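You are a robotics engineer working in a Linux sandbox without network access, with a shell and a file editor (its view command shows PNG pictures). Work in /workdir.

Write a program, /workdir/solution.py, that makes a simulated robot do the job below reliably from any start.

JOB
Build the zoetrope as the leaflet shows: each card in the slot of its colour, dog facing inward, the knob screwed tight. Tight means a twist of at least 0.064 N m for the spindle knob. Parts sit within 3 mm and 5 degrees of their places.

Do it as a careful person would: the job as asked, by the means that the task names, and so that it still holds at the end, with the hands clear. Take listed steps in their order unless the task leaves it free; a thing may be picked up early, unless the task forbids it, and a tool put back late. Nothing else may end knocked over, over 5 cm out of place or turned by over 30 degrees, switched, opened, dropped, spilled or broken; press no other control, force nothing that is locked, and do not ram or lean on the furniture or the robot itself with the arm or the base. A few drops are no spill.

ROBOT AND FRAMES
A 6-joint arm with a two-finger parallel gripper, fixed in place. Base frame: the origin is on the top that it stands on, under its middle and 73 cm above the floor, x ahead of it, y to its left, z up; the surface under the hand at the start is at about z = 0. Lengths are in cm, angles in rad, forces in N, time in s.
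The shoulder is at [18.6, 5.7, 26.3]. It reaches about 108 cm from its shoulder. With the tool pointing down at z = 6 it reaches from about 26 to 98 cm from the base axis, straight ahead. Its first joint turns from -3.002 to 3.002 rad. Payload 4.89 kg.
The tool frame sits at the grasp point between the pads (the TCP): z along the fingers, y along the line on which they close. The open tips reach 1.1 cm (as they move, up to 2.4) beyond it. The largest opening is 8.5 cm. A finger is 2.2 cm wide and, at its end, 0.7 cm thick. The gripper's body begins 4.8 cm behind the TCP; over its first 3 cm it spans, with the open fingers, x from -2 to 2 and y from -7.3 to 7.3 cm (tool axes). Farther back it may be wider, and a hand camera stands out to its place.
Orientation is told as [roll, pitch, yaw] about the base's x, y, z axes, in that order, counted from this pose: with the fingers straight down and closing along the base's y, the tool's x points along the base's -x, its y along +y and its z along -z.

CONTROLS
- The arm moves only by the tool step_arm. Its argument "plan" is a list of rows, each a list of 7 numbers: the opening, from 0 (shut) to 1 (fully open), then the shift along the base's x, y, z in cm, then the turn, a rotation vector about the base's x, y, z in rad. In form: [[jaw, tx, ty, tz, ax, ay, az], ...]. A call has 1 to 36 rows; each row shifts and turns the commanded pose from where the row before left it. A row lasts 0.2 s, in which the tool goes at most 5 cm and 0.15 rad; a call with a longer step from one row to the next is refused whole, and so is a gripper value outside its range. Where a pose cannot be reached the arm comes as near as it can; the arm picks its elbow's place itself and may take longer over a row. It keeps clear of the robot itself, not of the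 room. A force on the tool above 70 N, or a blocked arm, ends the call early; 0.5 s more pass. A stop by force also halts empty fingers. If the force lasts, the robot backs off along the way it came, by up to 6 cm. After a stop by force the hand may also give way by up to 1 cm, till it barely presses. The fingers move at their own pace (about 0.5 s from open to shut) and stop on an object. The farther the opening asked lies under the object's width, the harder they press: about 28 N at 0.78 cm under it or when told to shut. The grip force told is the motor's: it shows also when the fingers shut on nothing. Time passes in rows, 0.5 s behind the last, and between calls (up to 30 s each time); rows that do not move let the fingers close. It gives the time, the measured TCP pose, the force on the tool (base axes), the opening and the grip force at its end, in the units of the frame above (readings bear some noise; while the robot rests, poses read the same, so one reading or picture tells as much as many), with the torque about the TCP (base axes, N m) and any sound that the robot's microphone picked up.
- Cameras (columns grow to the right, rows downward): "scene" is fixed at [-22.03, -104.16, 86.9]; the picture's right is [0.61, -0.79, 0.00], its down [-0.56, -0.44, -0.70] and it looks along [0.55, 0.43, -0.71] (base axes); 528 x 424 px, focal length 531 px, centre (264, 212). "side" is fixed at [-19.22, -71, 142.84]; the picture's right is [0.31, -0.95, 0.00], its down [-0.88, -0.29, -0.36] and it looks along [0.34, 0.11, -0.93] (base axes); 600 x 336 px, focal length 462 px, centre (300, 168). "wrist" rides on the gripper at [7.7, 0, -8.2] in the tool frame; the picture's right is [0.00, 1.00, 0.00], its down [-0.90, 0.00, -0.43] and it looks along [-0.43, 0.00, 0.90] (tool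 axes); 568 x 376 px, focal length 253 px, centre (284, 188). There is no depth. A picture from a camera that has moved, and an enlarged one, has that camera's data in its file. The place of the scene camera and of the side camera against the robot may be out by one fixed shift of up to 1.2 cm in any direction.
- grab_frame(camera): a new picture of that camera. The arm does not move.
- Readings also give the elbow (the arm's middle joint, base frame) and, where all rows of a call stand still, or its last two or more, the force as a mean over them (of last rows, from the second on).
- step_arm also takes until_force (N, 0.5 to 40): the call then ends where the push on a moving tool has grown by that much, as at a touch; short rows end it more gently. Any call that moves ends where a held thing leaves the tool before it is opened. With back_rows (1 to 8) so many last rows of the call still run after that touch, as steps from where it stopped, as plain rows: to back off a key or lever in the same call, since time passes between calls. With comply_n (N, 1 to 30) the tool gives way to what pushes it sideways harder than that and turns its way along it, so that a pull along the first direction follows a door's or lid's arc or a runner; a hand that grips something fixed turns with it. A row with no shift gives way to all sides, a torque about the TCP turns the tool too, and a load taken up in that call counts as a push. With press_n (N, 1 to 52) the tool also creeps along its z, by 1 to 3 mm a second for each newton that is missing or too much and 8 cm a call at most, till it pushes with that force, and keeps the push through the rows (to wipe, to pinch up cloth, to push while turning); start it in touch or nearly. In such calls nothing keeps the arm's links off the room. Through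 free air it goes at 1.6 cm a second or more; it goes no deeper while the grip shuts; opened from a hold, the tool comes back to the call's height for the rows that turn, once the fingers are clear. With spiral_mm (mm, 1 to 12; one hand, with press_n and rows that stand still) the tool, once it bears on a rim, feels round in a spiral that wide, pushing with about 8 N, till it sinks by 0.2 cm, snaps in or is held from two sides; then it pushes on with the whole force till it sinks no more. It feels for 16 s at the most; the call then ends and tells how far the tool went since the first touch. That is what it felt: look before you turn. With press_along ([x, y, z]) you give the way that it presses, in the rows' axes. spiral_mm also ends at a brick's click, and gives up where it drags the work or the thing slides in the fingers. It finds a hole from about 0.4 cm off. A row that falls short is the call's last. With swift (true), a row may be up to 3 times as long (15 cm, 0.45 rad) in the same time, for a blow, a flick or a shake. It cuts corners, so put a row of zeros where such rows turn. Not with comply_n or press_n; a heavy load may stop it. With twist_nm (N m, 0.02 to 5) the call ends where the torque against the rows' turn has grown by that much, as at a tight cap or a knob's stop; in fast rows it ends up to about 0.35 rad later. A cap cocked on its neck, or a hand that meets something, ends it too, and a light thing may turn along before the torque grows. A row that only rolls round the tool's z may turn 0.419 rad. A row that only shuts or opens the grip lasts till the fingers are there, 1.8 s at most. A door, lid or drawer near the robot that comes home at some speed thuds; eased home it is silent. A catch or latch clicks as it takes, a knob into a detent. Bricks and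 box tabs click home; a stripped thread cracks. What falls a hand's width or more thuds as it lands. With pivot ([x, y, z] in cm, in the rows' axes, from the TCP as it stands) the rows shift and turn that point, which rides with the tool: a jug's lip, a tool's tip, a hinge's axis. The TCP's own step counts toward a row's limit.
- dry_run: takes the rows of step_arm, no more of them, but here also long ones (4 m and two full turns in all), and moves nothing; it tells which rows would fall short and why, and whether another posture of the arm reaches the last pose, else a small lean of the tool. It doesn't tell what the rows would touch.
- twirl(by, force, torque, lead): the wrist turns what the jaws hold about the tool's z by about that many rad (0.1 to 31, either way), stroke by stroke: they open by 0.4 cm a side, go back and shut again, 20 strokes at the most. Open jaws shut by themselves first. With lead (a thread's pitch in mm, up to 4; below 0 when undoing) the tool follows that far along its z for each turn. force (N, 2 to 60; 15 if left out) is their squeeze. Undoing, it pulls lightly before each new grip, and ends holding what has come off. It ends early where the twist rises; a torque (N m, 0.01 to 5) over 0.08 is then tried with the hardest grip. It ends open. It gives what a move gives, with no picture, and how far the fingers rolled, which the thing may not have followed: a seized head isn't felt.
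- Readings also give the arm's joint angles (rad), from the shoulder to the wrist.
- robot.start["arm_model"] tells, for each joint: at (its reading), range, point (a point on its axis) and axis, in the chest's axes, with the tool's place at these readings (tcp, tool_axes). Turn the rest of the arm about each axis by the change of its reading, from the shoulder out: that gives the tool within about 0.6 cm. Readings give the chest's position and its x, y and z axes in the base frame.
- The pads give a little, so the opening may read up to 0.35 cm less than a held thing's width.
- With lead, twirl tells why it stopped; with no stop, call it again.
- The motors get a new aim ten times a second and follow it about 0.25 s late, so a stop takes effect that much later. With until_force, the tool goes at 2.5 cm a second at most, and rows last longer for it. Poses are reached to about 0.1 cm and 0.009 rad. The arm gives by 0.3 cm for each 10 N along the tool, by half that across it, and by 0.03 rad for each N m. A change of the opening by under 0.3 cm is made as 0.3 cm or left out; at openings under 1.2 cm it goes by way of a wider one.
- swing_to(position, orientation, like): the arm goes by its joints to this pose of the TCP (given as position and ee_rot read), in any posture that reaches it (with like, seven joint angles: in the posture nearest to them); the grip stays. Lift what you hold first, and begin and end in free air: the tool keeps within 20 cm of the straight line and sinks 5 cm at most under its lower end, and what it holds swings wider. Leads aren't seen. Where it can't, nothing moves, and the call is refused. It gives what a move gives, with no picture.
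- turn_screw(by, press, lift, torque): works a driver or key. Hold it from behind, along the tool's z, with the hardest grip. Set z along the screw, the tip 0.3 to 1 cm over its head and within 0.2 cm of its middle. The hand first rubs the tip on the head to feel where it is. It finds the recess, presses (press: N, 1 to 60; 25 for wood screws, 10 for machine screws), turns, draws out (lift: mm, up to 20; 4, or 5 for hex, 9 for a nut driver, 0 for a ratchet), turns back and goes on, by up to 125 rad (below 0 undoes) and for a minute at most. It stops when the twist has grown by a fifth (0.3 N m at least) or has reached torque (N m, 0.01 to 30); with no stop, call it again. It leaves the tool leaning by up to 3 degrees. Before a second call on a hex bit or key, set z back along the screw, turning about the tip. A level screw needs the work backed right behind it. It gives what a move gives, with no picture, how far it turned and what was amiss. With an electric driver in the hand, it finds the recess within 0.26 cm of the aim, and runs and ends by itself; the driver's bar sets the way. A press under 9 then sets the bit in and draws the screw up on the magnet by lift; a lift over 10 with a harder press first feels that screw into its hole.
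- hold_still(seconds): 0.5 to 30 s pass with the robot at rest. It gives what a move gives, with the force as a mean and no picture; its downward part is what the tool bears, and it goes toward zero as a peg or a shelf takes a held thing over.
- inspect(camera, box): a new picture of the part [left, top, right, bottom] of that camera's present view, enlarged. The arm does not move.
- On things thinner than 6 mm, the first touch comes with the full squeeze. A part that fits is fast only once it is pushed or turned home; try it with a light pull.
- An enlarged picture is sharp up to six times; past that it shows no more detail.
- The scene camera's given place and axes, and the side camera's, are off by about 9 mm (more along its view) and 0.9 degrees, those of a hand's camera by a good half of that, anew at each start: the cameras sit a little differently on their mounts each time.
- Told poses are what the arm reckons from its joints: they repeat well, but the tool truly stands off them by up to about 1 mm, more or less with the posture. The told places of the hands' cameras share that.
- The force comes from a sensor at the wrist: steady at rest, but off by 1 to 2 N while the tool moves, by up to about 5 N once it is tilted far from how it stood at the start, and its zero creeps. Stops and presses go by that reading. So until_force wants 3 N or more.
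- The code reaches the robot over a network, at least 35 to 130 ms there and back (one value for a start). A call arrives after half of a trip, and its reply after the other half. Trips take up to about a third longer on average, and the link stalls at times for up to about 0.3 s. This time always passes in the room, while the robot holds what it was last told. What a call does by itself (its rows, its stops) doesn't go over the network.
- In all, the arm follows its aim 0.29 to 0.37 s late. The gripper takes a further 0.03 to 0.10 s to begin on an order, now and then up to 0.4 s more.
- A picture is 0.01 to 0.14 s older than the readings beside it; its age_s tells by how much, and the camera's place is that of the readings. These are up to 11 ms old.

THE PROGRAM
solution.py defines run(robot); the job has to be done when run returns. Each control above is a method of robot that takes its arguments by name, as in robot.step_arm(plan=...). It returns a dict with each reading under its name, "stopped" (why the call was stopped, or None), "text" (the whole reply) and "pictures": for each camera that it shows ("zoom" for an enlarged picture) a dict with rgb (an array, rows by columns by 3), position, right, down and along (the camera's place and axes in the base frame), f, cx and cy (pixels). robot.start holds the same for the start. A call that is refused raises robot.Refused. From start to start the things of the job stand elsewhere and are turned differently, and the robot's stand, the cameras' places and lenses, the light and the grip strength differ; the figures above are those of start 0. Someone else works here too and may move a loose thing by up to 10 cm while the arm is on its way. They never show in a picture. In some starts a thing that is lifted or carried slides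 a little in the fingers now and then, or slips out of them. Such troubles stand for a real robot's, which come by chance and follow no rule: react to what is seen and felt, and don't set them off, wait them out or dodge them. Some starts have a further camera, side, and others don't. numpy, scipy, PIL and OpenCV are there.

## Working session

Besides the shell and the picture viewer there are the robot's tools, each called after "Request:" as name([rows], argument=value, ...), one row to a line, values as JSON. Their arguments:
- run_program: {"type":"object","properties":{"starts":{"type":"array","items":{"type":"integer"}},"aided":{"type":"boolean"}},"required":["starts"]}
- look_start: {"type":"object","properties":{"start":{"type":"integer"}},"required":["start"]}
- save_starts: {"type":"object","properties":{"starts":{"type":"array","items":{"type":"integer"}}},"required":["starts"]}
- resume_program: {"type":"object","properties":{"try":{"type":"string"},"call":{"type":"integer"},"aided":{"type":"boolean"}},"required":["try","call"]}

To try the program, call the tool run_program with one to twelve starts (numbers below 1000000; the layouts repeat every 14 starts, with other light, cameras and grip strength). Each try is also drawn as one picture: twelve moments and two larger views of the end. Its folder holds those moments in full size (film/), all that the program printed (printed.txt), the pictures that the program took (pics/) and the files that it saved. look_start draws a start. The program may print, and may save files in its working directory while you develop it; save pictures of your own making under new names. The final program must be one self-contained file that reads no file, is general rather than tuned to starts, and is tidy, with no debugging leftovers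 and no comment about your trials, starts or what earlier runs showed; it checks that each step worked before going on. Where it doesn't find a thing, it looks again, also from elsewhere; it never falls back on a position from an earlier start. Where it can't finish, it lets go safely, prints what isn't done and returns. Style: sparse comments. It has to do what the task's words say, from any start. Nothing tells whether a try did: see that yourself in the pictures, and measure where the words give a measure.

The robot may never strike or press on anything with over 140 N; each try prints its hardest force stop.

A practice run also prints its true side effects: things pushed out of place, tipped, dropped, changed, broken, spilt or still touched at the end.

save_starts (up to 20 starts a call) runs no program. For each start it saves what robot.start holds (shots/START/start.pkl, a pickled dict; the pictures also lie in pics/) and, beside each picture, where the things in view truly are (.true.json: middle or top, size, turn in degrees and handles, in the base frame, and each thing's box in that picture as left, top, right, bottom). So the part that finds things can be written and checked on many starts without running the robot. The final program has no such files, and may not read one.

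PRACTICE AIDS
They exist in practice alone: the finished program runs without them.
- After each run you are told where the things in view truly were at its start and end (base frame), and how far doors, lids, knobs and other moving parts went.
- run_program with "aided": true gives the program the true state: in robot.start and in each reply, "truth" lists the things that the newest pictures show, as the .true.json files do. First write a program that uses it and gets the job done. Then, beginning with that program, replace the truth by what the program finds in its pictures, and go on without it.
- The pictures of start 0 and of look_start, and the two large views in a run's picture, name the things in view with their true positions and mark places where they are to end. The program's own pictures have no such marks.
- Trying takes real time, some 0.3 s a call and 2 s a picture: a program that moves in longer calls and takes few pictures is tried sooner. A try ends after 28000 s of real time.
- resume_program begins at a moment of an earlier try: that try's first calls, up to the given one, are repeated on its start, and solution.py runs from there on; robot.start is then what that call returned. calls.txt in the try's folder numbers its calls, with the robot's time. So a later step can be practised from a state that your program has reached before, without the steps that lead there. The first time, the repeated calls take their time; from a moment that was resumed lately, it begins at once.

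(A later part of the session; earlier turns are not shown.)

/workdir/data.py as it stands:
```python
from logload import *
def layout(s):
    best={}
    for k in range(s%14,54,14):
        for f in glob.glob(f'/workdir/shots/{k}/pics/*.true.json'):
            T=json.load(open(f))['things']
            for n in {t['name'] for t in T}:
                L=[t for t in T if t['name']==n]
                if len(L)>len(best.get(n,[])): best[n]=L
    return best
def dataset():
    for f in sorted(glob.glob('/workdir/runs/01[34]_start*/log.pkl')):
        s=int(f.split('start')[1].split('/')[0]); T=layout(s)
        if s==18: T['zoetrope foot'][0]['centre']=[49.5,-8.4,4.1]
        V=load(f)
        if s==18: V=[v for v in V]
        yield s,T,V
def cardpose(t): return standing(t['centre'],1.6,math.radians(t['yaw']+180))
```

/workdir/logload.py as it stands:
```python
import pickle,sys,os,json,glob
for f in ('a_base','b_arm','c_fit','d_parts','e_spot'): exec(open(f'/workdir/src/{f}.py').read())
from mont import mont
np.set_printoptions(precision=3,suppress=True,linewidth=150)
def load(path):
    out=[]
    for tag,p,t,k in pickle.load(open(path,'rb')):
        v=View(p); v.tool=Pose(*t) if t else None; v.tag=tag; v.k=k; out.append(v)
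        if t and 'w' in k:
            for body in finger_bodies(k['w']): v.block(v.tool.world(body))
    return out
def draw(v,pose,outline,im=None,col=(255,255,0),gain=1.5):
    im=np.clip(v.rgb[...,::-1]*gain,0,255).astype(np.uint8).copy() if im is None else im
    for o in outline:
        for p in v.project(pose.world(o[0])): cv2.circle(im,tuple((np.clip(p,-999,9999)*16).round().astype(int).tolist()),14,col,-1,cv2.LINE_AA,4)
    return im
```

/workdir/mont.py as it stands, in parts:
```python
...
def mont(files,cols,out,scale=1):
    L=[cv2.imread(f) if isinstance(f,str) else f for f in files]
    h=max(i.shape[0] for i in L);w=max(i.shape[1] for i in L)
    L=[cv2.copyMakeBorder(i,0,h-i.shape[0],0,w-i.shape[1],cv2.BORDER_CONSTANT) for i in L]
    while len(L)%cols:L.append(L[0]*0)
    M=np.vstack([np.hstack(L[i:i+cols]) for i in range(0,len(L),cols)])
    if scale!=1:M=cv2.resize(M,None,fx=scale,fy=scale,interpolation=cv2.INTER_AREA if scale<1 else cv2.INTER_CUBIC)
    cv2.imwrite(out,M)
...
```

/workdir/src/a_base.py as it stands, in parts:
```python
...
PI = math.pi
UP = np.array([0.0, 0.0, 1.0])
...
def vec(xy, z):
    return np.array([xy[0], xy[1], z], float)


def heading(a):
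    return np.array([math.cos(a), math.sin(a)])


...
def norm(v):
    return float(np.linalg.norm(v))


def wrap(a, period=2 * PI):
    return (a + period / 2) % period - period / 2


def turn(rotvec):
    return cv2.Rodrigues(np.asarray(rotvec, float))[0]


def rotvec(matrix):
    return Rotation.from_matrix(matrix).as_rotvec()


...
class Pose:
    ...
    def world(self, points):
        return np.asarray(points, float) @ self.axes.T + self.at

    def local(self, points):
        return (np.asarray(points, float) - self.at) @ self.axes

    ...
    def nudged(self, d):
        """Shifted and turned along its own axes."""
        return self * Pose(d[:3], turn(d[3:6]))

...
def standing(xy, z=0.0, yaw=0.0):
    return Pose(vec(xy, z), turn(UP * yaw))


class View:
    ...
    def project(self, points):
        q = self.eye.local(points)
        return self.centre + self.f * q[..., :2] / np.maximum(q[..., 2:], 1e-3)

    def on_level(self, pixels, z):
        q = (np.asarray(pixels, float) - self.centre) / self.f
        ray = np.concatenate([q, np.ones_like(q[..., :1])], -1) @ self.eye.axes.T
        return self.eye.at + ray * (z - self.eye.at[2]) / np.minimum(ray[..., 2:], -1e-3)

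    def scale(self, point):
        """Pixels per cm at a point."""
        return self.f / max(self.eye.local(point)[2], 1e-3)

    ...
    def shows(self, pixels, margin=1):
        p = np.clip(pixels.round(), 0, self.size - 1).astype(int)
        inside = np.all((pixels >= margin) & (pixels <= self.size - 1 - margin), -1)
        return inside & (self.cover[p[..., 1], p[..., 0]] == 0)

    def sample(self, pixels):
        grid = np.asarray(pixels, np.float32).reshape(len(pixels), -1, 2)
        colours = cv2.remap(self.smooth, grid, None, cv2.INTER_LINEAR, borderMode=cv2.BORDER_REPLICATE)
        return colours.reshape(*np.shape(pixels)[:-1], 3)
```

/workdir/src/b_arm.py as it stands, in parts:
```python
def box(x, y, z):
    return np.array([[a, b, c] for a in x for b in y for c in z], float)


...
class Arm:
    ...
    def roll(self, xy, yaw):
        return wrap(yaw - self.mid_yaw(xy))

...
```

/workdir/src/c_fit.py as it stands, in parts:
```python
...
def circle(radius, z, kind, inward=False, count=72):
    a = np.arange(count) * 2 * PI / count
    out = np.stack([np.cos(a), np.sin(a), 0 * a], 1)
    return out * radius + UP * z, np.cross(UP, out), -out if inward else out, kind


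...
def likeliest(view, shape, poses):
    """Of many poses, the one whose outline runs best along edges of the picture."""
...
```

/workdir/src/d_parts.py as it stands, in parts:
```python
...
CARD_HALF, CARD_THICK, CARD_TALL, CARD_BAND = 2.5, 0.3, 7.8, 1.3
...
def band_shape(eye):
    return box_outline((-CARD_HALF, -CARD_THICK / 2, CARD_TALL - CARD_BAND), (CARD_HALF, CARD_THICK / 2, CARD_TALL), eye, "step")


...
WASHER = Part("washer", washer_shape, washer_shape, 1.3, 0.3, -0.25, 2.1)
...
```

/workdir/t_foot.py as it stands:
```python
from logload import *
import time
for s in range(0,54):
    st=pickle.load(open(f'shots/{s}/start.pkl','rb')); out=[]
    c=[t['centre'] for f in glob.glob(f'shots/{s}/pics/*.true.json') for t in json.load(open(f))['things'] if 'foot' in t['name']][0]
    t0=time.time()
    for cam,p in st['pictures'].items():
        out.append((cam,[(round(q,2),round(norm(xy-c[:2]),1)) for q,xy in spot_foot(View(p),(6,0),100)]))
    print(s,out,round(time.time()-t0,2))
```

View /workdir/pics/m.png

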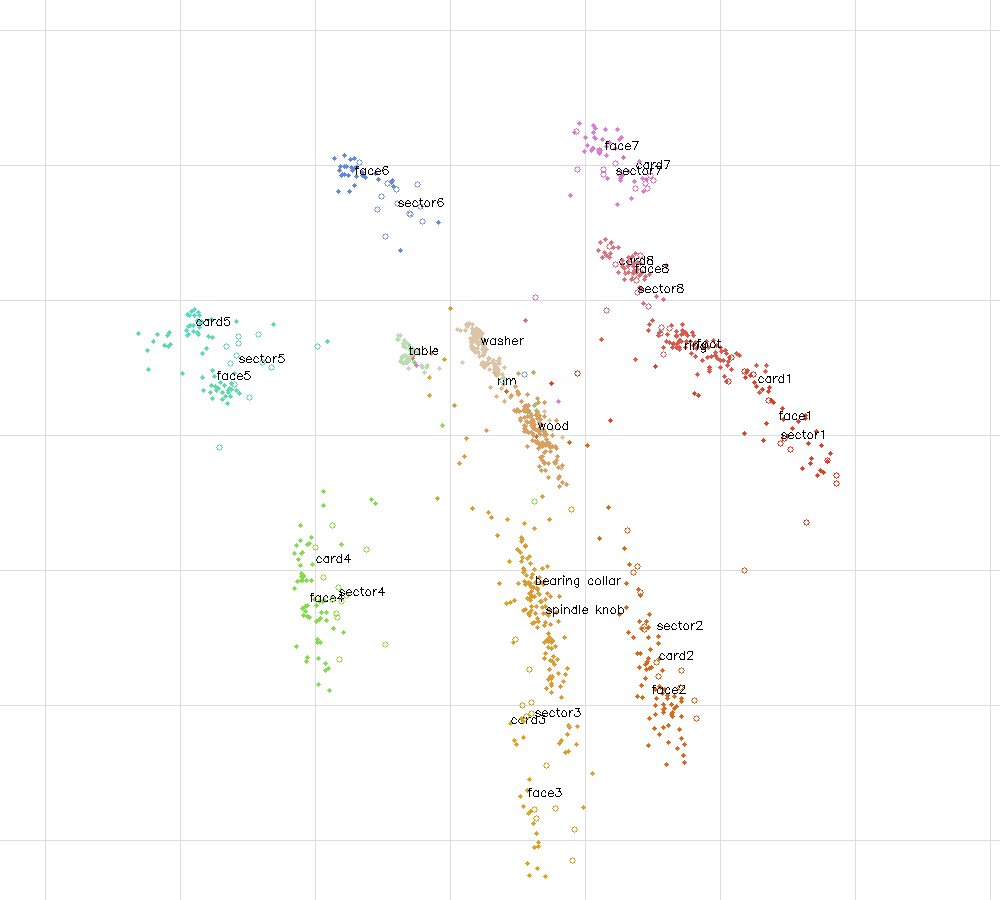

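```bash
cd /workdir && cat > src/e_spot.py <<'EOF'


COLOUR_NAMES = ("red", "orange", "yellow", "green", "teal", "blue", "purple", "pink")
# ln(red / green) and ln(blue / green) of the eight card colours, then of the other materials
PALETTE = np.array([(1.1, -0.33), (0.8, -1.3), (0.27, -1.55), (-0.5, -1.05), (-0.85, -0.2), (-0.33, 0.45), (0.6, 0.52),
                    (0.65, 0.1), (-0.15, -0.2), (0.12, -0.2), (0.33, -0.5), (0.5, -0.8), (0.28, -1.0)], np.float32)
RED, YELLOW, TABLE, WHITE, WOOD, SHADED_WOOD, BRASS = 0, 2, 8, 9, 10, 11, 12


def chroma(colours):
    logs = np.log(colours + 4)
    return logs[..., ::2] - logs[..., 1:2]


def material(colours):
    c = chroma(colours)
    return np.argmin([(c[..., 0] - a) ** 2 + 0.5 * (c[..., 1] - b) ** 2 for a, b in PALETTE], 0)


class Plan:
    """A picture laid out on a level, as if seen from straight above."""

    def __init__(self, view, middle, half, z, cell):
        steps = np.arange(-half, half + cell / 2, cell)
        self.corner, self.cell = np.asarray(middle[:2]) - half, cell
        x, y = np.meshgrid(middle[0] + steps, middle[1] + steps)
        self.points = np.stack([x, y, np.full_like(x, z)], -1)
        pixels = view.project(self.points)
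        self.seen = view.shows(pixels)
        self.colour = view.sample(pixels)
        self.material = material(self.colour)

    def share(self, mask, inner, outer):
        """For each place, how much of a ring round it the mask fills; unseen cells count half."""
        n = math.ceil(outer / self.cell)
        distance = np.hypot(*np.mgrid[-n:n + 1, -n:n + 1]) * self.cell
        ring = ((distance >= inner) & (distance <= outer)).astype(np.float32)
        level = np.where(self.seen, mask - 0.5, 0).astype(np.float32)
        return cv2.filter2D(level, -1, ring / ring.sum(), borderType=cv2.BORDER_CONSTANT) + 0.5

    def peaks(self, score, least, apart):
        found = []
        while score.max() > least and len(found) < 6:
            cell = cv2.minMaxLoc(score)[3]
            found.append((float(score.max()), standing(self.corner + np.array(cell) * self.cell)))
            cv2.circle(score, cell, int(apart / self.cell), -1, -1)
        return found


def blobs(view, mask, z):
    """Whole patches of a mask, laid on a level: pose, length, width and area."""
    for contour in cv2.findContours(mask.astype(np.uint8), cv2.RETR_EXTERNAL, cv2.CHAIN_APPROX_NONE)[0]:
        pixels = contour[:, 0].astype(float)
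        if len(pixels) >= 12 and view.shows(pixels).all():
            outline = view.on_level(pixels, z)[:, :2].astype(np.float32)
            middle, sides, angle = cv2.minAreaRect(outline)
            pixel = 1 / view.scale(vec(middle, z))
            area = cv2.contourArea(outline) + pixel * sum(sides)
            yaw = math.radians(angle) + (PI / 2 if sides[1] > sides[0] else 0)
            yield standing(middle, 0.0, yaw), max(sides) + pixel, min(sides) + pixel, area


def spot_foot(view, middle, half):
    plan = Plan(view, middle, half, 1.0, 0.4)
    return plan.peaks(plan.share(plan.material == RED, 0, 5.6) * plan.share(plan.material == TABLE, 7.5, 9.5) ** 0.5, 0.6, 10)


def spot_ring(view, middle, half):
    plan = Plan(view, middle, half, 1.0, 0.4)
    red, bare = np.isin(plan.material, (RED, 7)), plan.material == TABLE
    return plan.peaks(plan.share(red, 6.7, 7.8) * plan.share(bare, 2, 5.4) * plan.share(~red, 9, 10), 0.4, 10)


def dial(view, pose):
    """Turns a turntable's pose until its sectors' colours agree with the picture; gives the share that do."""
    angles = np.arange(120) * PI / 60
    pixels = view.project(standing(pose.at, pose.at[2] + 0.62).world([[vec(r * heading(a), 0) for a in angles] for r in (3.9, 5.1)]))
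    seen, shown = material(view.sample(pixels)), view.shows(pixels)
    seen[seen == BRASS] = YELLOW
    expected = -(np.arange(120) - 7) // 15 + 1
    votes = np.array([np.sum((seen == np.roll(-((np.arange(120) + 7) // 15) % 8, k)) & shown) for k in range(120)])
    votes = np.convolve(np.tile(votes, 3), np.ones(3) / 3, "same")[120:240]
    return float(votes.max() / max(shown.sum(), 120)), standing(pose.at, pose.at[2], angles[votes.argmax()])


def spot_turntable(view, middle, half, z=0.0):
    plan = Plan(view, middle, half, z + 0.62, 0.3)
    rim = Plan(view, middle, half, z + 2.0, 0.3)
    score = plan.share(plan.material < 8, 3.8, 5.3) * plan.share(plan.material >= 8, 0, 3.3)
    score *= rim.share(np.isin(rim.material, (WHITE, WOOD)), 6.2, 7.7)
    found = [dial(view, standing(pose.at, z)) for _, pose in plan.peaks(score, 0.15, 6)]
    return [sighting for sighting in found if sighting[0] > 0.33]


def spot_small(view):
    """Sightings of the washers, the brass parts and the cards, by name."""
    kinds, light = material(view.smooth), np.log(view.smooth[..., 1] + 4)
    found = {name: [] for name in ("washer", "brass", *COLOUR_NAMES)}
    white = (kinds == WHITE) & (light > cv2.blur(light, (41, 41)))
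    for pose, length, width, area in blobs(view, cv2.morphologyEx(white.astype(np.uint8), cv2.MORPH_OPEN, np.ones((3, 3))), 2.4):
        if 2.0 < width and length < 3.3 and 0.7 < area / (length * width) < 0.9:
            found["washer"].append((width / length, standing(pose.at, WASHER.rest)))
    brass = np.isin(kinds, (YELLOW, BRASS)) | (view.smooth[..., 1] > 215) & (kinds != TABLE)
    for pose, length, width, area in blobs(view, cv2.morphologyEx(brass.astype(np.uint8), cv2.MORPH_CLOSE, np.ones((3, 3))), 1.1):
        if 1.7 < width < 3.7 and length < min(5.0, 1.9 * width) and area > 0.55 * length * width:
            found["brass"].append((area / length ** 2, standing(pose.at)))
    for k, name in enumerate(COLOUR_NAMES):
        for pose, length, width, area in blobs(view, kinds == k, RACK_FLOOR + CARD_TALL - 0.5):
            if 4.2 < length < 6.6 and width < 2.4 and area > 0.45 * length * width:
                found[name].append((1.0, standing(pose.at, RACK_FLOOR, pose.yaw)))
    return found
EOF
sed -i '/    expected = -(np.arange/d' src/e_spot.py
sed -i 's/^CARD_HALF, CARD_THICK.*/&\nRACK_FLOOR = 1.6/' src/d_parts.py
python t_foot.py | python -c "
import sys,ast
for l in sys.stdin:
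    s,rest=l.split(' ',1); out=ast.literal_eval(rest[:rest.rindex(']')+1])
    good=[(c,q) for c,L in out for q,d in L if d<6]; bad=[(c,q) for c,L in out for q,d in L if d>=6]
    if bad or min([q for c,q in good if c=='scene'] or [0])<.85: print(s,good,'BAD',bad)
"
cat > t_spot.py <<'EOF'
from data import *
import time,collections
tot=collections.defaultdict(lambda:[0,0,0]); t0=time.time(); n=0
for s,T,V in dataset():
    tr={'washer':[t['centre'] for t in T['nylon washer']],'brass':[T['bearing collar'][0]['centre'],T['spindle knob'][0]['centre']],'ring':[T['rim ring'][0]['centre']],'turntable':[T['slotted turntable'][0]['centre']]}
    for k,t in enumerate(T['picture card']): tr[COLOUR_NAMES[k]]=[t['centre']]
    c=T['zoetrope foot'][0]['centre']; hits={k:np.zeros(len(x),int) for k,x in tr.items()}; fals=collections.defaultdict(list)
    for i,v in enumerate(V):
        if v.tag not in sys.argv[1:]: continue
        f=spot_small(v); f['ring']=spot_ring(v,c,60); f['turntable']=spot_turntable(v,c,60); n+=1
        for k,L in f.items():
            for q,p in L:
                d=np.linalg.norm(np.array(tr[k])[:,:2]-p.at[:2],axis=1)
                if d.min()<(1.5 if v.tool else 4):
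                    hits[k][d.argmin()]+=1
                    if k=='turntable' and abs(wrap(p.yaw-math.radians(T['slotted turntable'][0]['yaw']+90)))>.15: print('yaw off',s,i,q,np.degrees(p.yaw),T['slotted turntable'][0]['yaw']+90)
                elif norm(p.at[:2]-c[:2])<60: fals[k].append((i,round(q,2),round(d.min())))
    print(s,' '.join(k[:4]+''.join(map(str,h)) for k,h in hits.items()),dict(fals))
print((time.time()-t0)/n)
EOF
python t_spot.py survey; python t_spot.py scene side
```

```text
14 wash33 bras24 ring2 turn0 red1 oran1 yell1 gree2 teal1 blue2 purp1 pink3 {'washer': [(0, np.float64(0.92), 41)], 'brass': [(1, np.float64(0.45), 31)], 'pink': [(2, 1.0, 5)]}
15 wash33 bras33 ring1 turn0 red3 oran2 yell0 gree1 teal1 blue3 purp0 pink3 {'washer': [(0, np.float64(1.0), 55)], 'brass': [(0, np.float64(0.51), 43), (3, np.float64(0.43), 33)], 'pink': [(0, 1.0, 5), (0, 1.0, 19), (1, 1.0, 5)]}
16 wash33 bras44 ring2 turn0 red1 oran1 yell1 gree2 teal1 blue3 purp0 pink3 {'pink': [(0, 1.0, 9)]}
17 wash33 bras33 ring2 turn0 red2 oran3 yell3 gree0 teal2 blue3 purp2 pink3 {'brass': [(3, np.float64(0.76), 16), (3, np.float64(0.79), 21), (3, np.float64(0.4), 42)]}
18 wash33 bras33 ring1 turn0 red3 oran3 yell0 gree0 teal0 blue3 purp0 pink2 {'washer': [(0, np.float64(0.63), 58)], 'red': [(0, 1.0, 44)], 'orange': [(0, 1.0, 61)], 'brass': [(2, np.float64(0.63), 25)], 'pink': [(2, 1.0, 2)]}
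19 wash33 bras34 ring2 turn0 red3 oran3 yell3 gree3 teal3 blue3 purp2 pink3 {'pink': [(2, 1.0, 22), (3, 1.0, 30)]}
20 wash33 bras33 ring3 turn2 red2 oran2 yell0 gree2 teal0 blue3 purp0 pink0 {'pink': [(1, 1.0, 51)]}
21 wash43 bras32 ring2 turn0 red2 oran2 yell3 gree2 teal2 blue3 purp2 pink3 {'pink': [(0, 1.0, 12)], 'brass': [(1, np.float64(0.43), 63)]}
22 wash43 bras34 ring2 turn1 red3 oran3 yell2 gree2 teal2 blue2 purp3 pink3 {'washer': [(0, np.float64(0.95), 37), (1, np.float64(0.92), 20)], 'brass': [(1, np.float64(0.5), 41), (2, np.float64(0.54), 46)]}
23 wash43 bras43 ring3 turn0 red2 oran3 yell1 gree2 teal0 blue3 purp2 pink3 {'pink': [(1, 1.0, 53), (2, 1.0, 54)], 'brass': [(2, np.float64(0.5), 31)]}
24 wash33 bras34 ring3 turn0 red4 oran1 yell1 gree1 teal1 blue3 purp1 pink4 {'pink': [(2, 1.0, 5)], 'washer': [(3, np.float64(0.89), 36)], 'brass': [(3, np.float64(0.52), 71)]}
25 wash31 bras33 ring3 turn0 red1 oran3 yell3 gree1 teal3 blue1 purp2 pink0 {'orange': [(0, 1.0, 79)], 'brass': [(1, np.float64(0.52), 35)], 'pink': [(1, 1.0, 46)]}
26 wash33 bras33 ring1 turn0 red1 oran3 yell1 gree3 teal0 blue1 purp2 pink3 {'brass': [(0, np.float64(0.43), 30), (2, np.float64(0.38), 58)]}
27 wash33 bras44 ring2 turn0 red0 oran2 yell1 gree2 teal1 blue3 purp0 pink3 {'pink': [(1, 1.0, 49)], 'brass': [(2, np.float64(0.41), 41)]}
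0.11240893602371216
14 wash01 bras12 ring2 turn0 red1 oran0 yell0 gree0 teal1 blue0 purp0 pink2 {'washer': [(4, np.float64(0.93), 4), (5, np.float64(0.74), 35), (5, np.float64(0.73), 41)], 'pink': [(4, 1.0, 41), (4, 1.0, 46)], 'brass': [(5, np.float64(0.63), 20)], 'blue': [(5, 1.0, 7)]}
15 wash22 bras12 ring0 turn1 red0 oran0 yell1 gree0 teal0 blue1 purp1 pink1 {'pink': [(4, 1.0, 42), (4, 1.0, 48), (5, 1.0, 54)], 'brass': [(5, np.float64(0.4), 37)]}
16 wash01 bras22 ring2 turn2 red1 oran2 yell0 gree0 teal0 blue1 purp2 pink2 {'brass': [(4, np.float64(0.45), 36), (5, np.float64(0.44), 34)], 'pink': [(4, 1.0, 62), (4, 1.0, 39), (5, 1.0, 35), (5, 1.0, 6), (5, 1.0, 51)], 'washer': [(5, np.float64(0.92), 32), (5, np.float64(0.75), 27), (5, np.float64(0.89), 12)]}
17 wash02 bras11 ring1 turn0 red0 oran1 yell0 gree0 teal0 blue1 purp0 pink2 {'pink': [(4, 1.0, 54), (5, 1.0, 49), (5, 1.0, 33)], 'brass': [(5, np.float64(0.44), 31)], 'red': [(5, 1.0, 22)]}
18 wash12 bras12 ring1 turn1 red0 oran0 yell1 gree1 teal1 blue0 purp0 pink1 {'pink': [(4, 1.0, 59), (5, 1.0, 64), (5, 1.0, 40)], 'brass': [(5, np.float64(0.4), 43)], 'red': [(5, 1.0, 18)]}
19 wash11 bras11 ring1 turn0 red0 oran0 yell0 gree0 teal0 blue0 purp0 pink2 {'pink': [(4, 1.0, 26), (5, 1.0, 53), (5, 1.0, 26), (5, 1.0, 36), (5, 1.0, 32), (5, 1.0, 44)], 'washer': [(5, np.float64(0.86), 68), (5, np.float64(0.79), 36)]}
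20 wash11 bras11 ring1 turn0 red0 oran0 yell0 gree0 teal0 blue0 purp0 pink2 {'brass': [(4, np.float64(0.44), 36)], 'pink': [(4, 1.0, 52), (4, 1.0, 45), (5, 1.0, 27), (5, 1.0, 36)]}
21 wash10 bras11 ring2 turn0 red1 oran0 yell0 gree0 teal1 blue1 purp0 pink2 {'brass': [(4, np.float64(0.45), 60), (5, np.float64(0.39), 63)], 'pink': [(4, 1.0, 9), (5, 1.0, 5), (5, 1.0, 38)], 'washer': [(5, np.float64(0.96), 23), (5, np.float64(0.97), 29)], 'blue': [(5, 1.0, 16)]}
22 wash12 bras22 ring1 turn1 red0 oran1 yell1 gree0 teal0 blue0 purp0 pink2 {'pink': [(4, 1.0, 39), (4, 1.0, 35), (4, 1.0, 45)], 'washer': [(5, np.float64(0.9), 20), (5, np.float64(0.82), 24)], 'brass': [(5, np.float64(0.42), 43)]}
23 wash11 bras11 ring2 turn0 red0 oran0 yell0 gree0 teal0 blue0 purp0 pink0 {'washer': [(4, np.float64(0.78), 60)], 'pink': [(4, 1.0, 28), (4, 1.0, 29), (4, 1.0, 5), (4, 1.0, 23), (5, 1.0, 27), (5, 1.0, 61), (5, 1.0, 24)]}
24 wash12 bras12 ring1 turn1 red0 oran1 yell1 gree0 teal0 blue1 purp1 pink2 {'red': [(4, 1.0, 19)], 'pink': [(5, 1.0, 39), (5, 1.0, 44)]}
25 wash12 bras12 ring1 turn0 red0 oran1 yell1 gree0 teal1 blue1 purp1 pink1 {'pink': [(4, 1.0, 45), (5, 1.0, 32)], 'washer': [(5, np.float64(0.99), 15)], 'brass': [(5, np.float64(0.46), 35)]}
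26 wash13 bras21 ring1 turn0 red1 oran0 yell1 gree0 teal1 blue0 purp0 pink1 {'red': [(4, 1.0, 26)], 'pink': [(4, 1.0, 54), (5, 1.0, 58)]}
27 wash01 bras11 ring0 turn1 red0 oran0 yell0 gree0 teal0 blue1 purp1 pink0 {'washer': [(4, np.float64(0.94), 6)], 'brass': [(4, np.float64(0.46), 5), (4, np.float64(0.44), 6)], 'orange': [(4, 1.0, 6)], 'yellow': [(4, 1.0, 4)], 'teal': [(4, 1.0, 4)], 'pink': [(4, 1.0, 5), (4, 1.0, 9), (5, 1.0, 35)]}
0.12187658888953072Traceback (most recent call last):
  File "/workdir/t_foot.py", line 8, in <module>
    out.append((cam,[(round(q,2),round(norm(xy-c[:2]),1)) for q,xy in spot_foot(View(p),(6,0),100)]))
                                            ~~^~~~~~
TypeError: unsupported operand type(s) for -: 'Pose' and 'list'
```

```bash
cd /workdir && sed -i 's/round(norm(xy-c\[:2\]),1)/round(norm(xy.at[:2]-c[:2]),1)/' t_foot.py && python t_foot.py | python -c "
import sys,ast
for l in sys.stdin:
    s,rest=l.split(' ',1); out=ast.literal_eval(rest[:rest.rindex(']')+1])
    good=[(c,q) for c,L in out for q,d in L if d<6]; bad=[(c,q) for c,L in out for q,d in L if d>=6]
    if bad or min([q for c,q in good if c=='scene'] or [0])<.85: print(s,good,'BAD',bad)
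"
cat >> data.py <<'EOF'
PAL=np.array([(0,0,255),(0,128,255),(0,255,255),(0,200,0),(200,200,0),(255,0,0),(160,0,120),(200,130,255),(70,100,70),(255,255,255),(110,150,190),(40,70,110),(0,150,170)],np.uint8)
EOF
cat > t1.py <<'EOF'
from data import *
L=[]
for s,T,V in dataset():
    if s>19: break
    t=T['slotted turntable'][0]
    for v in V:
        if v.tag in('survey','slotted turntable') and v.shows(v.project(np.array([t['centre']])))[0]:
            p=Plan(v,t['centre'],12,.62,.3)
            print(s,v.tag,dial(v,standing(t['centre']))[0],[round(q,2) for q,_ in spot_turntable(v,t['centre'],12)])
            L.append(cv2.resize(np.hstack([np.clip(p.colour[...,::-1]*1.4,0,255).astype(np.uint8),PAL[p.material]]),None,fx=2.5,fy=2.5,interpolation=0))
mont(L,4,'pics/m.png')
EOF
python t1.py
```

```text
3 [('scene', 0.7), ('wrist', 0.87)] BAD []
7 [('scene', 0.66), ('wrist', 0.65)] BAD []
10 [('scene', 0.8), ('wrist', 0.9)] BAD []
11 [('scene', 0.81)] BAD []
16 [('scene', 0.73), ('wrist', 0.8)] BAD []
17 [('scene', 0.75)] BAD []
20 [('wrist', 0.61), ('side', 0.69)] BAD []
23 [('scene', 0.77)] BAD []
31 [('wrist', 0.74)] BAD []
35 [('scene', 0.7), ('wrist', 0.9)] BAD []
36 [] BAD []
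42 [('scene', 0.75)] BAD []
45 [] BAD []
49 [('scene', 0.79), ('wrist', 0.95)] BAD []
51 [] BAD []
52 [('wrist', 0.84)] BAD []
14 slotted turntable 0.3638888888888889 [0.44]
15 survey 0.2722772277227723 []
15 slotted turntable 0.4805555555555555 [0.48]
16 survey 0.2359208523592085 []
16 slotted turntable 0.5152777777777777 [0.52]
17 survey 0.1492063492063492 []
17 slotted turntable 0.4111111111111111 [0.38]
18 survey 0.15 []
18 slotted turntable 0.2944444444444444 [0.51]
19 slotted turntable 0.5847222222222221 [0.58]
```

View /workdir/pics/m.png

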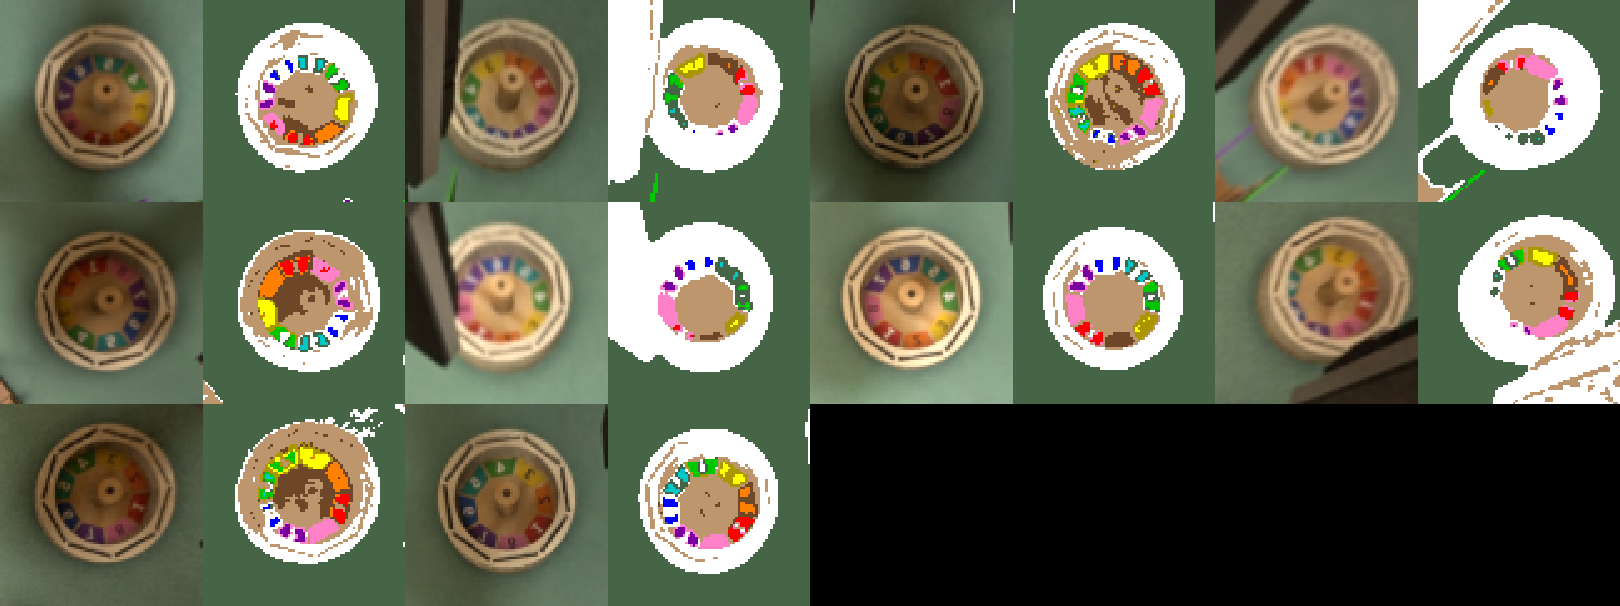

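```bash
cd /workdir && python - <<'EOF'
s=open('src/e_spot.py').read()
a=s.index('def spot_foot'); b=s.index('def spot_small')
s=s[:a]+'''def spot_foot(view, middle, half):
    plan = Plan(view, middle, half, 1.0, 0.4)
    return plan.peaks(plan.share(plan.warmth > 0.5, 0, 5.6) * (0.3 + 0.7 * plan.share(plan.warmth < 0.05, 7.5, 9.5)), 0.6, 10)


def spot_ring(view, middle, half):
    plan = Plan(view, middle, half, 1.0, 0.4)
    red = (plan.warmth > 0.45) & ~np.isin(plan.material, (WOOD, SHADED_WOOD))
    return plan.peaks(plan.share(red, 6.7, 7.8) * plan.share(plan.warmth < 0.05, 2, 5.4) * plan.share(~red, 9, 10), 0.4, 10)


def dial(view, pose):
    """Turns and shifts a turntable until its sectors' colours match the picture; gives the match and the pose."""
    angles = np.arange(120) * PI / 60
    spots = np.array([[vec(r * heading(a), 0.62) for a in angles] for r in (4.0, 5.0)])
    wheel = PALETTE[-((np.arange(120) + 7) // 15) % 8] - PALETTE[:8].mean(0)
    wheels = np.array([np.roll(wheel, k, 0) for k in range(120)])
    best = 0.0, pose
    for shift in box(*[np.arange(-2, 3) * 0.4] * 2, (0.0,)):
        pixels = view.project(spots + pose.at + shift)
        shown = view.shows(pixels)[..., None]
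        if shown.mean() > 0.5:
            seen = chroma(view.sample(pixels))
            seen = (seen - (seen * shown).sum((0, 1)) / shown.sum()) * shown
            match = np.einsum("rac,kac->k", seen, wheels) / np.sqrt(np.sum(seen ** 2) * np.einsum("rac,kac->k", shown, wheels ** 2) + 1e-9)
            if match.max() > best[0]:
                best = float(match.max()), Pose(pose.at + shift, turn(UP * angles[match.argmax()]))
    return best


def spot_turntable(view, middle, half, z=0.0):
    plan = Plan(view, middle, half, z + 1.3, 0.4)
    pale = np.isin(plan.material, (WHITE, WOOD, SHADED_WOOD))
    score = plan.share(pale, 6.3, 7.6) * plan.share(plan.material != WHITE, 0, 5.2) * plan.share(pale, 0, 3)
    score *= 0.3 + 0.7 * plan.share(~pale, 8.6, 10)
    found = [dial(view, standing(pose.at, z)) for _, pose in plan.peaks(score, 0.2, 5)]
    return sorted((sighting for sighting in found if sighting[0] > 0.74), key=lambda sighting: -sighting[0])


'''+s[b:]
s=s.replace("        self.material = material(self.colour)\n","        self.material, self.warmth = material(self.colour), chroma(self.colour)[..., 0]\n")
s=s.replace('np.einsum("rac,kac->k", shown, wheels ** 2)','(wheels ** 2).sum(2) @ shown.sum((0, 2))')
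s=s.replace("np.sqrt(np.sum(seen ** 2) * (wheels ** 2).sum(2) @ shown.sum((0, 2)) + 1e-9)","np.sqrt(np.sum(seen ** 2) * ((wheels ** 2).sum(2) @ shown.sum((0, 2))) + 1e-9)")
open('src/e_spot.py','w').write(s)
EOF
python t_foot.py | python -c "
import sys,ast
for l in sys.stdin:
    s,rest=l.split(' ',1); out=ast.literal_eval(rest[:rest.rindex(']')+1])
    good=[(c,q) for c,L in out for q,d in L if d<6]; bad=[(c,q) for c,L in out for q,d in L if d>=6]
    if bad or min([q for c,q in good if c=='scene'] or [0])<.85: print(s,good,'BAD',bad)
"
cat > t1.py <<'EOF'
from data import *
for s,T,V in dataset():
    t=T['slotted turntable'][0]; c=T['zoetrope foot'][0]['centre']; out=[]; r=[]
    for v in V:
        if v.tag=='card': continue
        out+=[(v.tag[:3],round(q,2),round(norm(p.at[:2]-t['centre'][:2]),1),round(np.degrees(wrap(p.yaw-math.radians(t['yaw']+90))))) for q,p in spot_turntable(v,c,60)]
        r+=[(v.tag[:3],round(q,2),round(norm(p.at[:2]-T['rim ring'][0]['centre'][:2]),1)) for q,p in spot_ring(v,c,60) if v.tag in('survey','scene','side','rim ring')]
    print(s,out,'\n    ',r)
EOF
python t1.py
```

```text
3 [('scene', 0.79), ('wrist', 0.89), ('side', 0.98)] BAD []
33 [('scene', 0.99), ('wrist', 1.0), ('side', 0.93)] BAD [('wrist', 0.65)]
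51 [('scene', 0.69), ('side', 0.99)] BAD []
14 [('sce', 0.77, 4.3, -2), ('sid', 0.87, 2.9, 1), ('sid', 0.78, 63.3, 43), ('nyl', 0.79, 0.4, 1), ('slo', 0.89, 0.2, 4), ('rac', 0.88, 0.4, 1), ('rac', 0.86, 0.4, 1)] 
     [('sur', 0.91, 0.3), ('sur', 0.42, 0.6), ('sce', 1.0, 2.2), ('sid', 0.5, 1.2), ('rim', 1.0, 0.3)]
15 [('sur', 0.87, 0.5, -2), ('sce', 0.74, 3.5, -2), ('sid', 0.94, 0.9, 1), ('slo', 0.88, 0.1, 1), ('rac', 0.89, 0.5, -2), ('rac', 0.91, 0.3, 1)] 
     [('sur', 0.76, 0.4), ('rim', 1.0, 0.4)]
16 [('sur', 0.9, 0.7, 5), ('sce', 0.91, 2.4, -1), ('sid', 0.93, 0.6, 2), ('spi', 0.78, 0.6, 2), ('slo', 0.9, 0.3, 2), ('rac', 0.9, 0.3, 2), ('rac', 0.91, 0.3, 2)] 
     [('sur', 0.91, 0.2), ('sur', 0.43, 0.2), ('sce', 1.0, 1.7), ('sid', 1.0, 1.9), ('rim', 1.0, 0.2)]
17 [('sur', 0.88, 0.6, 2), ('sce', 0.9, 1.2, 2), ('sid', 0.95, 2.8, -1), ('nyl', 0.9, 0.4, -1), ('slo', 0.89, 0.1, -1), ('rac', 0.83, 0.5, -1), ('rac', 0.89, 0.5, 2)] 
     [('sur', 0.59, 0.7), ('sur', 0.62, 1.2), ('sid', 1.0, 3.5), ('rim', 1.0, 0.1)]
18 [('sur', 0.87, 2.1, -1), ('sce', 0.88, 2.1, 2), ('sid', 0.91, 1.3, 2), ('slo', 0.88, 1.3, -1)] 
     [('sur', 0.77, 1.3), ('sce', 1.0, 1.1), ('rim', 1.0, 1.1)]
19 [('sce', 0.9, 2.1, 2), ('sid', 0.92, 1.6, -1), ('nyl', 0.91, 0.4, -1), ('slo', 0.91, 0.2, -1)] 
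     [('sur', 1.0, 0.4), ('sur', 0.7, 0.2), ('sce', 1.0, 1.3), ('rim', 1.0, 0.2)]
20 [('sur', 0.9, 0.2, 0), ('sur', 0.91, 0.5, 3), ('sur', 0.91, 0.5, 3), ('sce', 0.92, 3.3, 0), ('sid', 0.83, 1.9, 9), ('nyl', 0.9, 0.5, 3), ('slo', 0.91, 0.2, 3)] 
     [('sur', 1.0, 0.3), ('sur', 0.48, 0.8), ('sur', 0.88, 0.3), ('sce', 1.0, 3.7), ('rim', 1.0, 0.3)]
21 [('sur', 0.89, 0.4, 1), ('sce', 0.86, 2.7, 1), ('sid', 0.94, 0.4, 1), ('nyl', 0.87, 0.0, 1), ('slo', 0.88, 0.0, 1), ('rac', 0.89, 0.4, 1), ('rac', 0.83, 0.4, 1)] 
     [('sur', 0.62, 0.6), ('sur', 0.93, 0.6), ('sce', 1.0, 1.3), ('sid', 1.0, 0.5), ('rim', 1.0, 0.2)]
22 [('sur', 0.9, 0.3, 1), ('sur', 0.87, 0.6, 1), ('sce', 0.78, 2.4, -2), ('sid', 0.93, 0.9, 1)] 
     [('sur', 0.75, 0.1), ('sur', 0.62, 0.4), ('sid', 1.0, 0.5)]
23 [('sur', 0.9, 0.7, 1), ('sid', 0.92, 0.4, 1), ('bea', 0.76, 0.7, 4), ('nyl', 0.87, 0.7, 1), ('slo', 0.91, 0.2, 1), ('rac', 0.82, 1.0, 1)] 
     [('sur', 0.92, 0.4), ('sur', 0.81, 0.1), ('sur', 0.98, 0.4), ('sce', 0.85, 0.6), ('sid', 0.67, 0.6), ('rim', 1.0, 0.3)]
24 [('sur', 0.89, 0.5, 1), ('sce', 0.87, 4.7, 4), ('sid', 0.94, 2.1, 1), ('slo', 0.91, 0.1, 1), ('rac', 0.84, 0.1, 1), ('rac', 0.89, 0.1, -2)] 
     [('sur', 0.99, 0.3), ('sur', 1.0, 0.4), ('sur', 1.0, 0.1), ('sce', 1.0, 1.6), ('rim', 1.0, 0.1)]
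25 [('sur', 0.87, 0.3, 1), ('sce', 0.82, 0.5, 1), ('sid', 0.94, 0.9, 1), ('bea', 0.85, 0.3, 1), ('slo', 0.9, 0.1, -2)] 
     [('sur', 0.48, 0.7), ('sur', 0.47, 0.7), ('sur', 1.0, 0.1), ('sid', 1.0, 0.7), ('rim', 1.0, 0.1)]
26 [('sur', 0.85, 0.3, 2), ('sur', 0.85, 0.7, 2), ('sce', 0.89, 4.3, 2), ('sid', 0.95, 0.9, 2), ('slo', 0.89, 0.1, 2), ('rac', 0.83, 0.3, -1), ('rac', 0.87, 0.3, 2)] 
     [('sur', 0.61, 0.1), ('sce', 0.89, 1.6), ('sid', 0.47, 0.6), ('rim', 0.96, 0.1)]
27 [('sur', 0.85, 0.5, -1), ('sce', 0.78, 9.0, -1), ('sid', 0.94, 0.4, -1), ('nyl', 0.75, 0.4, -1), ('slo', 0.87, 0.4, -1), ('rac', 0.89, 0.4, -1), ('rac', 0.89, 0.4, -1)] 
     [('sur', 0.98, 0.5), ('sur', 0.72, 0.3), ('rim', 1.0, 0.3)]
```

```bash
cd /workdir && cat > t2.py <<'EOF'
from data import *
rng=np.random.default_rng(0); L=[]
for s,T,V in dataset():
    if s==18: continue
    C=[v for v in V if v.tag=='card']
    for a,b in zip(C[::2],C[1::2]):
        tp=cardpose(a.k['card']); k=int(np.argmin([norm(np.subtract(t['centre'],a.k['card']['centre'])) for t in T['picture card']]))
        # blob start
        seen=[p for v in (a,b) for q,p in spot_small(v)[COLOUR_NAMES[k]]]
        g=tp.nudged([*rng.uniform(-.5,.5,2),0,0,0,rng.uniform(-.12,.12)])
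        hyp=[g.nudged([x,y,0,0,0,c]) for c in np.arange(-6,7)*.025 for x in np.arange(-4,5)*.15 for y in np.arange(-10,11)*.06]
        px=lambda v,P:v.project(P)
        # colour vote
        grid=np.array([[x,y,CARD_TALL] for x in np.linspace(-2.4,2.4,13) for y in (0,)])
        p=max((likeliest(v,band_shape,hyp) for v in (a,b)),key=lambda p:fit([a,b],band_shape,p,[.3,.3,.1,0,0,.05],[.1])[1])
        p,q=fit([a,b],band_shape,p,[.3,.3,.2,.01,.01,.05],[.2,.1,.06])
        sh=[]
        for v in (a,b):
            side=np.sign(p.local(v.eye.at)[1])
            pts=p.world([[x,side*.15,z] for x in np.linspace(-2,2,7) for z in np.linspace(2.5,6,7)])
            sh.append((int(side),int(np.percentile(v.sample(v.project(pts))[:,1],70))))
        col=np.bincount(np.concatenate([material(v.sample(v.project(p.world(grid)))) for v in (a,b)])).argmax()
        print(s,k,col,round(q,2),tp.local(p.at),np.degrees(rotvec(tp.axes.T@p.axes)).round(1),sorted(sh),len(seen),[ (tp.local(u.at)[:2].round(1).tolist(),round(np.degrees(wrap(u.yaw-tp.yaw,PI)))) for u in seen])
EOF
python t2.py
```

```text
14 2 2 0.52 [-0.017 -0.096 -0.171] [0.  0.1 0.7] [(-1, 22), (1, 73)] 0 []
14 0 0 0.47 [0.031 0.014 0.005] [-0.   0.   0.6] [(-1, 19), (1, 122)] 0 []
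14 5 5 0.54 [-0.006 -0.137 -0.102] [-0.3  0.1  1. ] [(-1, 14), (1, 72)] 0 []
14 6 6 0.55 [-0.003 -0.139 -0.156] [-0.1 -0.2  1. ] [(-1, 12), (1, 93)] 0 []
15 2 2 0.53 [ 0.041 -0.052 -0.09 ] [-0.1  0.1  0.6] [(-1, 21), (1, 72)] 0 []
15 0 0 0.58 [-0.044 -0.037 -0.146] [-0.   0.   0.6] [(-1, 16), (1, 103)] 0 []
15 5 5 0.54 [ 0.087 -0.13  -0.101] [-0.3 -0.1  0.2] [(-1, 21), (1, 70)] 0 []
15 6 6 0.5 [ 0.02  -0.116 -0.166] [-0.2 -0.2  0.2] [(-1, 12), (1, 72)] 0 []
16 0 0 0.57 [ 0.034 -0.034 -0.166] [ 0.2 -0.  -0.1] [(-1, 18), (1, 99)] 0 []
16 2 2 0.54 [ 0.046 -0.065 -0.065] [ 0.1  0.2 -0.1] [(-1, 26), (1, 67)] 0 []
16 5 5 0.55 [-0.056 -0.063 -0.167] [-0.1  0.1  0.2] [(-1, 18), (1, 81)] 0 []
16 6 6 0.54 [ 0.075 -0.083 -0.098] [-0.1 -0.   0.3] [(-1, 11), (1, 85)] 0 []
17 2 2 0.48 [-0.049  0.05  -0.182] [ 0.1  0.1 -0.5] [(-1, 31), (1, 126)] 0 []
17 0 0 0.5 [ 0.064 -0.038 -0.235] [-0.  -0.  -0.4] [(-1, 24), (1, 152)] 0 []
17 5 5 0.53 [-0.022  0.07  -0.267] [ 0.2  0.1 -0.7] [(-1, 29), (1, 95)] 0 []
17 6 6 0.52 [ 0.071 -0.139 -0.202] [-0.4  0.  -0.6] [(-1, 16), (1, 93)] 0 []
19 2 2 0.54 [ 0.1   -0.038 -0.194] [-0.1  0.1  0.1] [(-1, 19), (1, 83)] 0 []
19 0 0 0.56 [ 0.086 -0.076 -0.105] [-0.3 -0.1  0.1] [(-1, 16), (1, 109)] 0 []
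19 5 5 0.55 [ 0.054  0.041 -0.229] [0.1 0.  0.2] [(-1, 16), (1, 69)] 0 []
19 6 6 0.55 [ 0.119 -0.039 -0.195] [-0.3 -0.1  0.2] [(-1, 12), (1, 73)] 0 []
20 2 2 0.5 [ 0.03  -0.004 -0.147] [0.1 0.2 0.1] [(-1, 18), (1, 70)] 0 []
20 0 0 0.59 [-0.031 -0.093 -0.146] [0.2 0.1 0. ] [(-1, 15), (1, 95)] 0 []
20 5 5 0.55 [ 0.023 -0.119 -0.102] [-0.1  0.   0.8] [(-1, 10), (1, 53)] 0 []
20 6 6 0.71 [ 0.057 -0.316 -0.021] [-1.7  0.1  0.6] [(-1, 11), (1, 75)] 1 [([-0.0, -0.1], 0)]
21 2 2 0.53 [-0.015 -0.059 -0.206] [ 0.  -0.1  0.6] [(-1, 19), (1, 85)] 0 []
21 0 0 0.5 [ 0.033 -0.044 -0.017] [-0.2 -0.1  0.5] [(-1, 15), (1, 100)] 0 []
21 5 5 0.55 [-0.016 -0.008 -0.129] [-0.1  0.1  0.4] [(-1, 13), (1, 61)] 0 []
21 6 6 0.55 [-0.005 -0.025 -0.127] [-0.1 -0.1  0.3] [(-1, 8), (1, 76)] 0 []
23 2 2 0.53 [ 0.021  0.025 -0.156] [-0.   0.1 -1.4] [(-1, 19), (1, 93)] 0 []
23 0 0 0.51 [-0.042  0.084  0.044] [-0.1  0.1 -1.1] [(-1, 18), (1, 132)] 0 []
23 5 5 0.52 [ 0.028 -0.078  0.003] [-1.  -0.5  0.2] [(-1, 19), (1, 102)] 0 []
23 6 6 0.5 [ 0.089  0.052 -0.066] [-0.3 -0.1 -0.4] [(-1, 14), (1, 111)] 0 []
24 2 2 0.52 [ 0.026  0.031 -0.273] [ 0.2  0.3 -0.6] [(-1, 24), (1, 64)] 0 []
24 0 0 0.49 [0.079 0.024 0.014] [ 0.   0.2 -0.4] [(-1, 17), (1, 117)] 0 []
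24 5 5 0.52 [ 0.086 -0.022 -0.103] [-0.2  0.   0.6] [(-1, 17), (1, 74)] 0 []
24 6 6 0.55 [-0.014  0.067 -0.229] [0.1 0.  0.5] [(-1, 12), (1, 112)] 0 []
25 2 2 0.47 [ 0.001 -0.103  0.037] [-0.4  0.2 -0.2] [(-1, 34), (1, 111)] 0 []
25 0 0 0.5 [ 0.086  0.003 -0.016] [ 0.   0.1 -0.2] [(-1, 27), (1, 152)] 0 []
25 5 5 0.5 [0.017 0.024 0.047] [0.1 0.  0.2] [(-1, 25), (1, 72)] 0 []
25 6 6 0.47 [ 0.054  0.119 -0.189] [ 0.4 -0.   0. ] [(-1, 17), (1, 114)] 0 []
26 4 4 0.53 [ 0.014 -0.087 -0.057] [-0.2  0.  -0.1] [(-1, 16), (1, 76)] 0 []
26 7 7 0.53 [ 0.043 -0.142 -0.095] [-0.2 -0.1 -0.1] [(-1, 22), (1, 56)] 0 []
26 5 5 0.5 [ 0.017 -0.031 -0.193] [-0.2  0.   0.7] [(-1, 13), (1, 99)] 0 []
26 6 6 0.55 [ 0.044 -0.016 -0.143] [-0.   0.1  0.6] [(-1, 12), (1, 106)] 0 []
27 2 2 0.47 [-0.028 -0.018 -0.036] [0.3 0.1 0.4] [(-1, 17), (1, 97)] 0 []
27 0 0 0.52 [ 0.001 -0.082 -0.163] [ 0.1 -0.1  0.4] [(-1, 16), (1, 117)] 0 []
27 5 5 0.52 [-0.021 -0.119 -0.139] [-0.5  0.1  0.5] [(-1, 17), (1, 76)] 0 []
27 6 6 0.73 [ 0.035 -0.222 -0.065] [-1.3  0.   0.3] [(-1, 15), (1, 92)] 1 [([-0.0, -0.0], -1)]
```

```bash
cd /workdir && cat > t3.py <<'EOF'
from data import *
L=[]
for s,T,V in dataset():
    if s!=21: continue
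    C=[v for v in V if v.tag=='card']
    for a,b in list(zip(C[::2],C[1::2]))[:3]:
        tp=cardpose(a.k['card'])
        p,q=fit([a,b],band_shape,tp,[.3,.3,.2,.01,.01,.05],[.2,.1,.06])
        for v in (a,b):
            im=draw(v,p,band_shape(p.local(v.eye.at)))
            c=v.project(p.world([0,0,7])).astype(int); x0=np.clip(c[0]-90,0,388)
            L.append(cv2.resize(im[70:,x0:x0+180],None,fx=2.6,fy=2.6))
mont(L,3,'pics/m.png')
EOF
python t3.py
```

```text
(no output)
```

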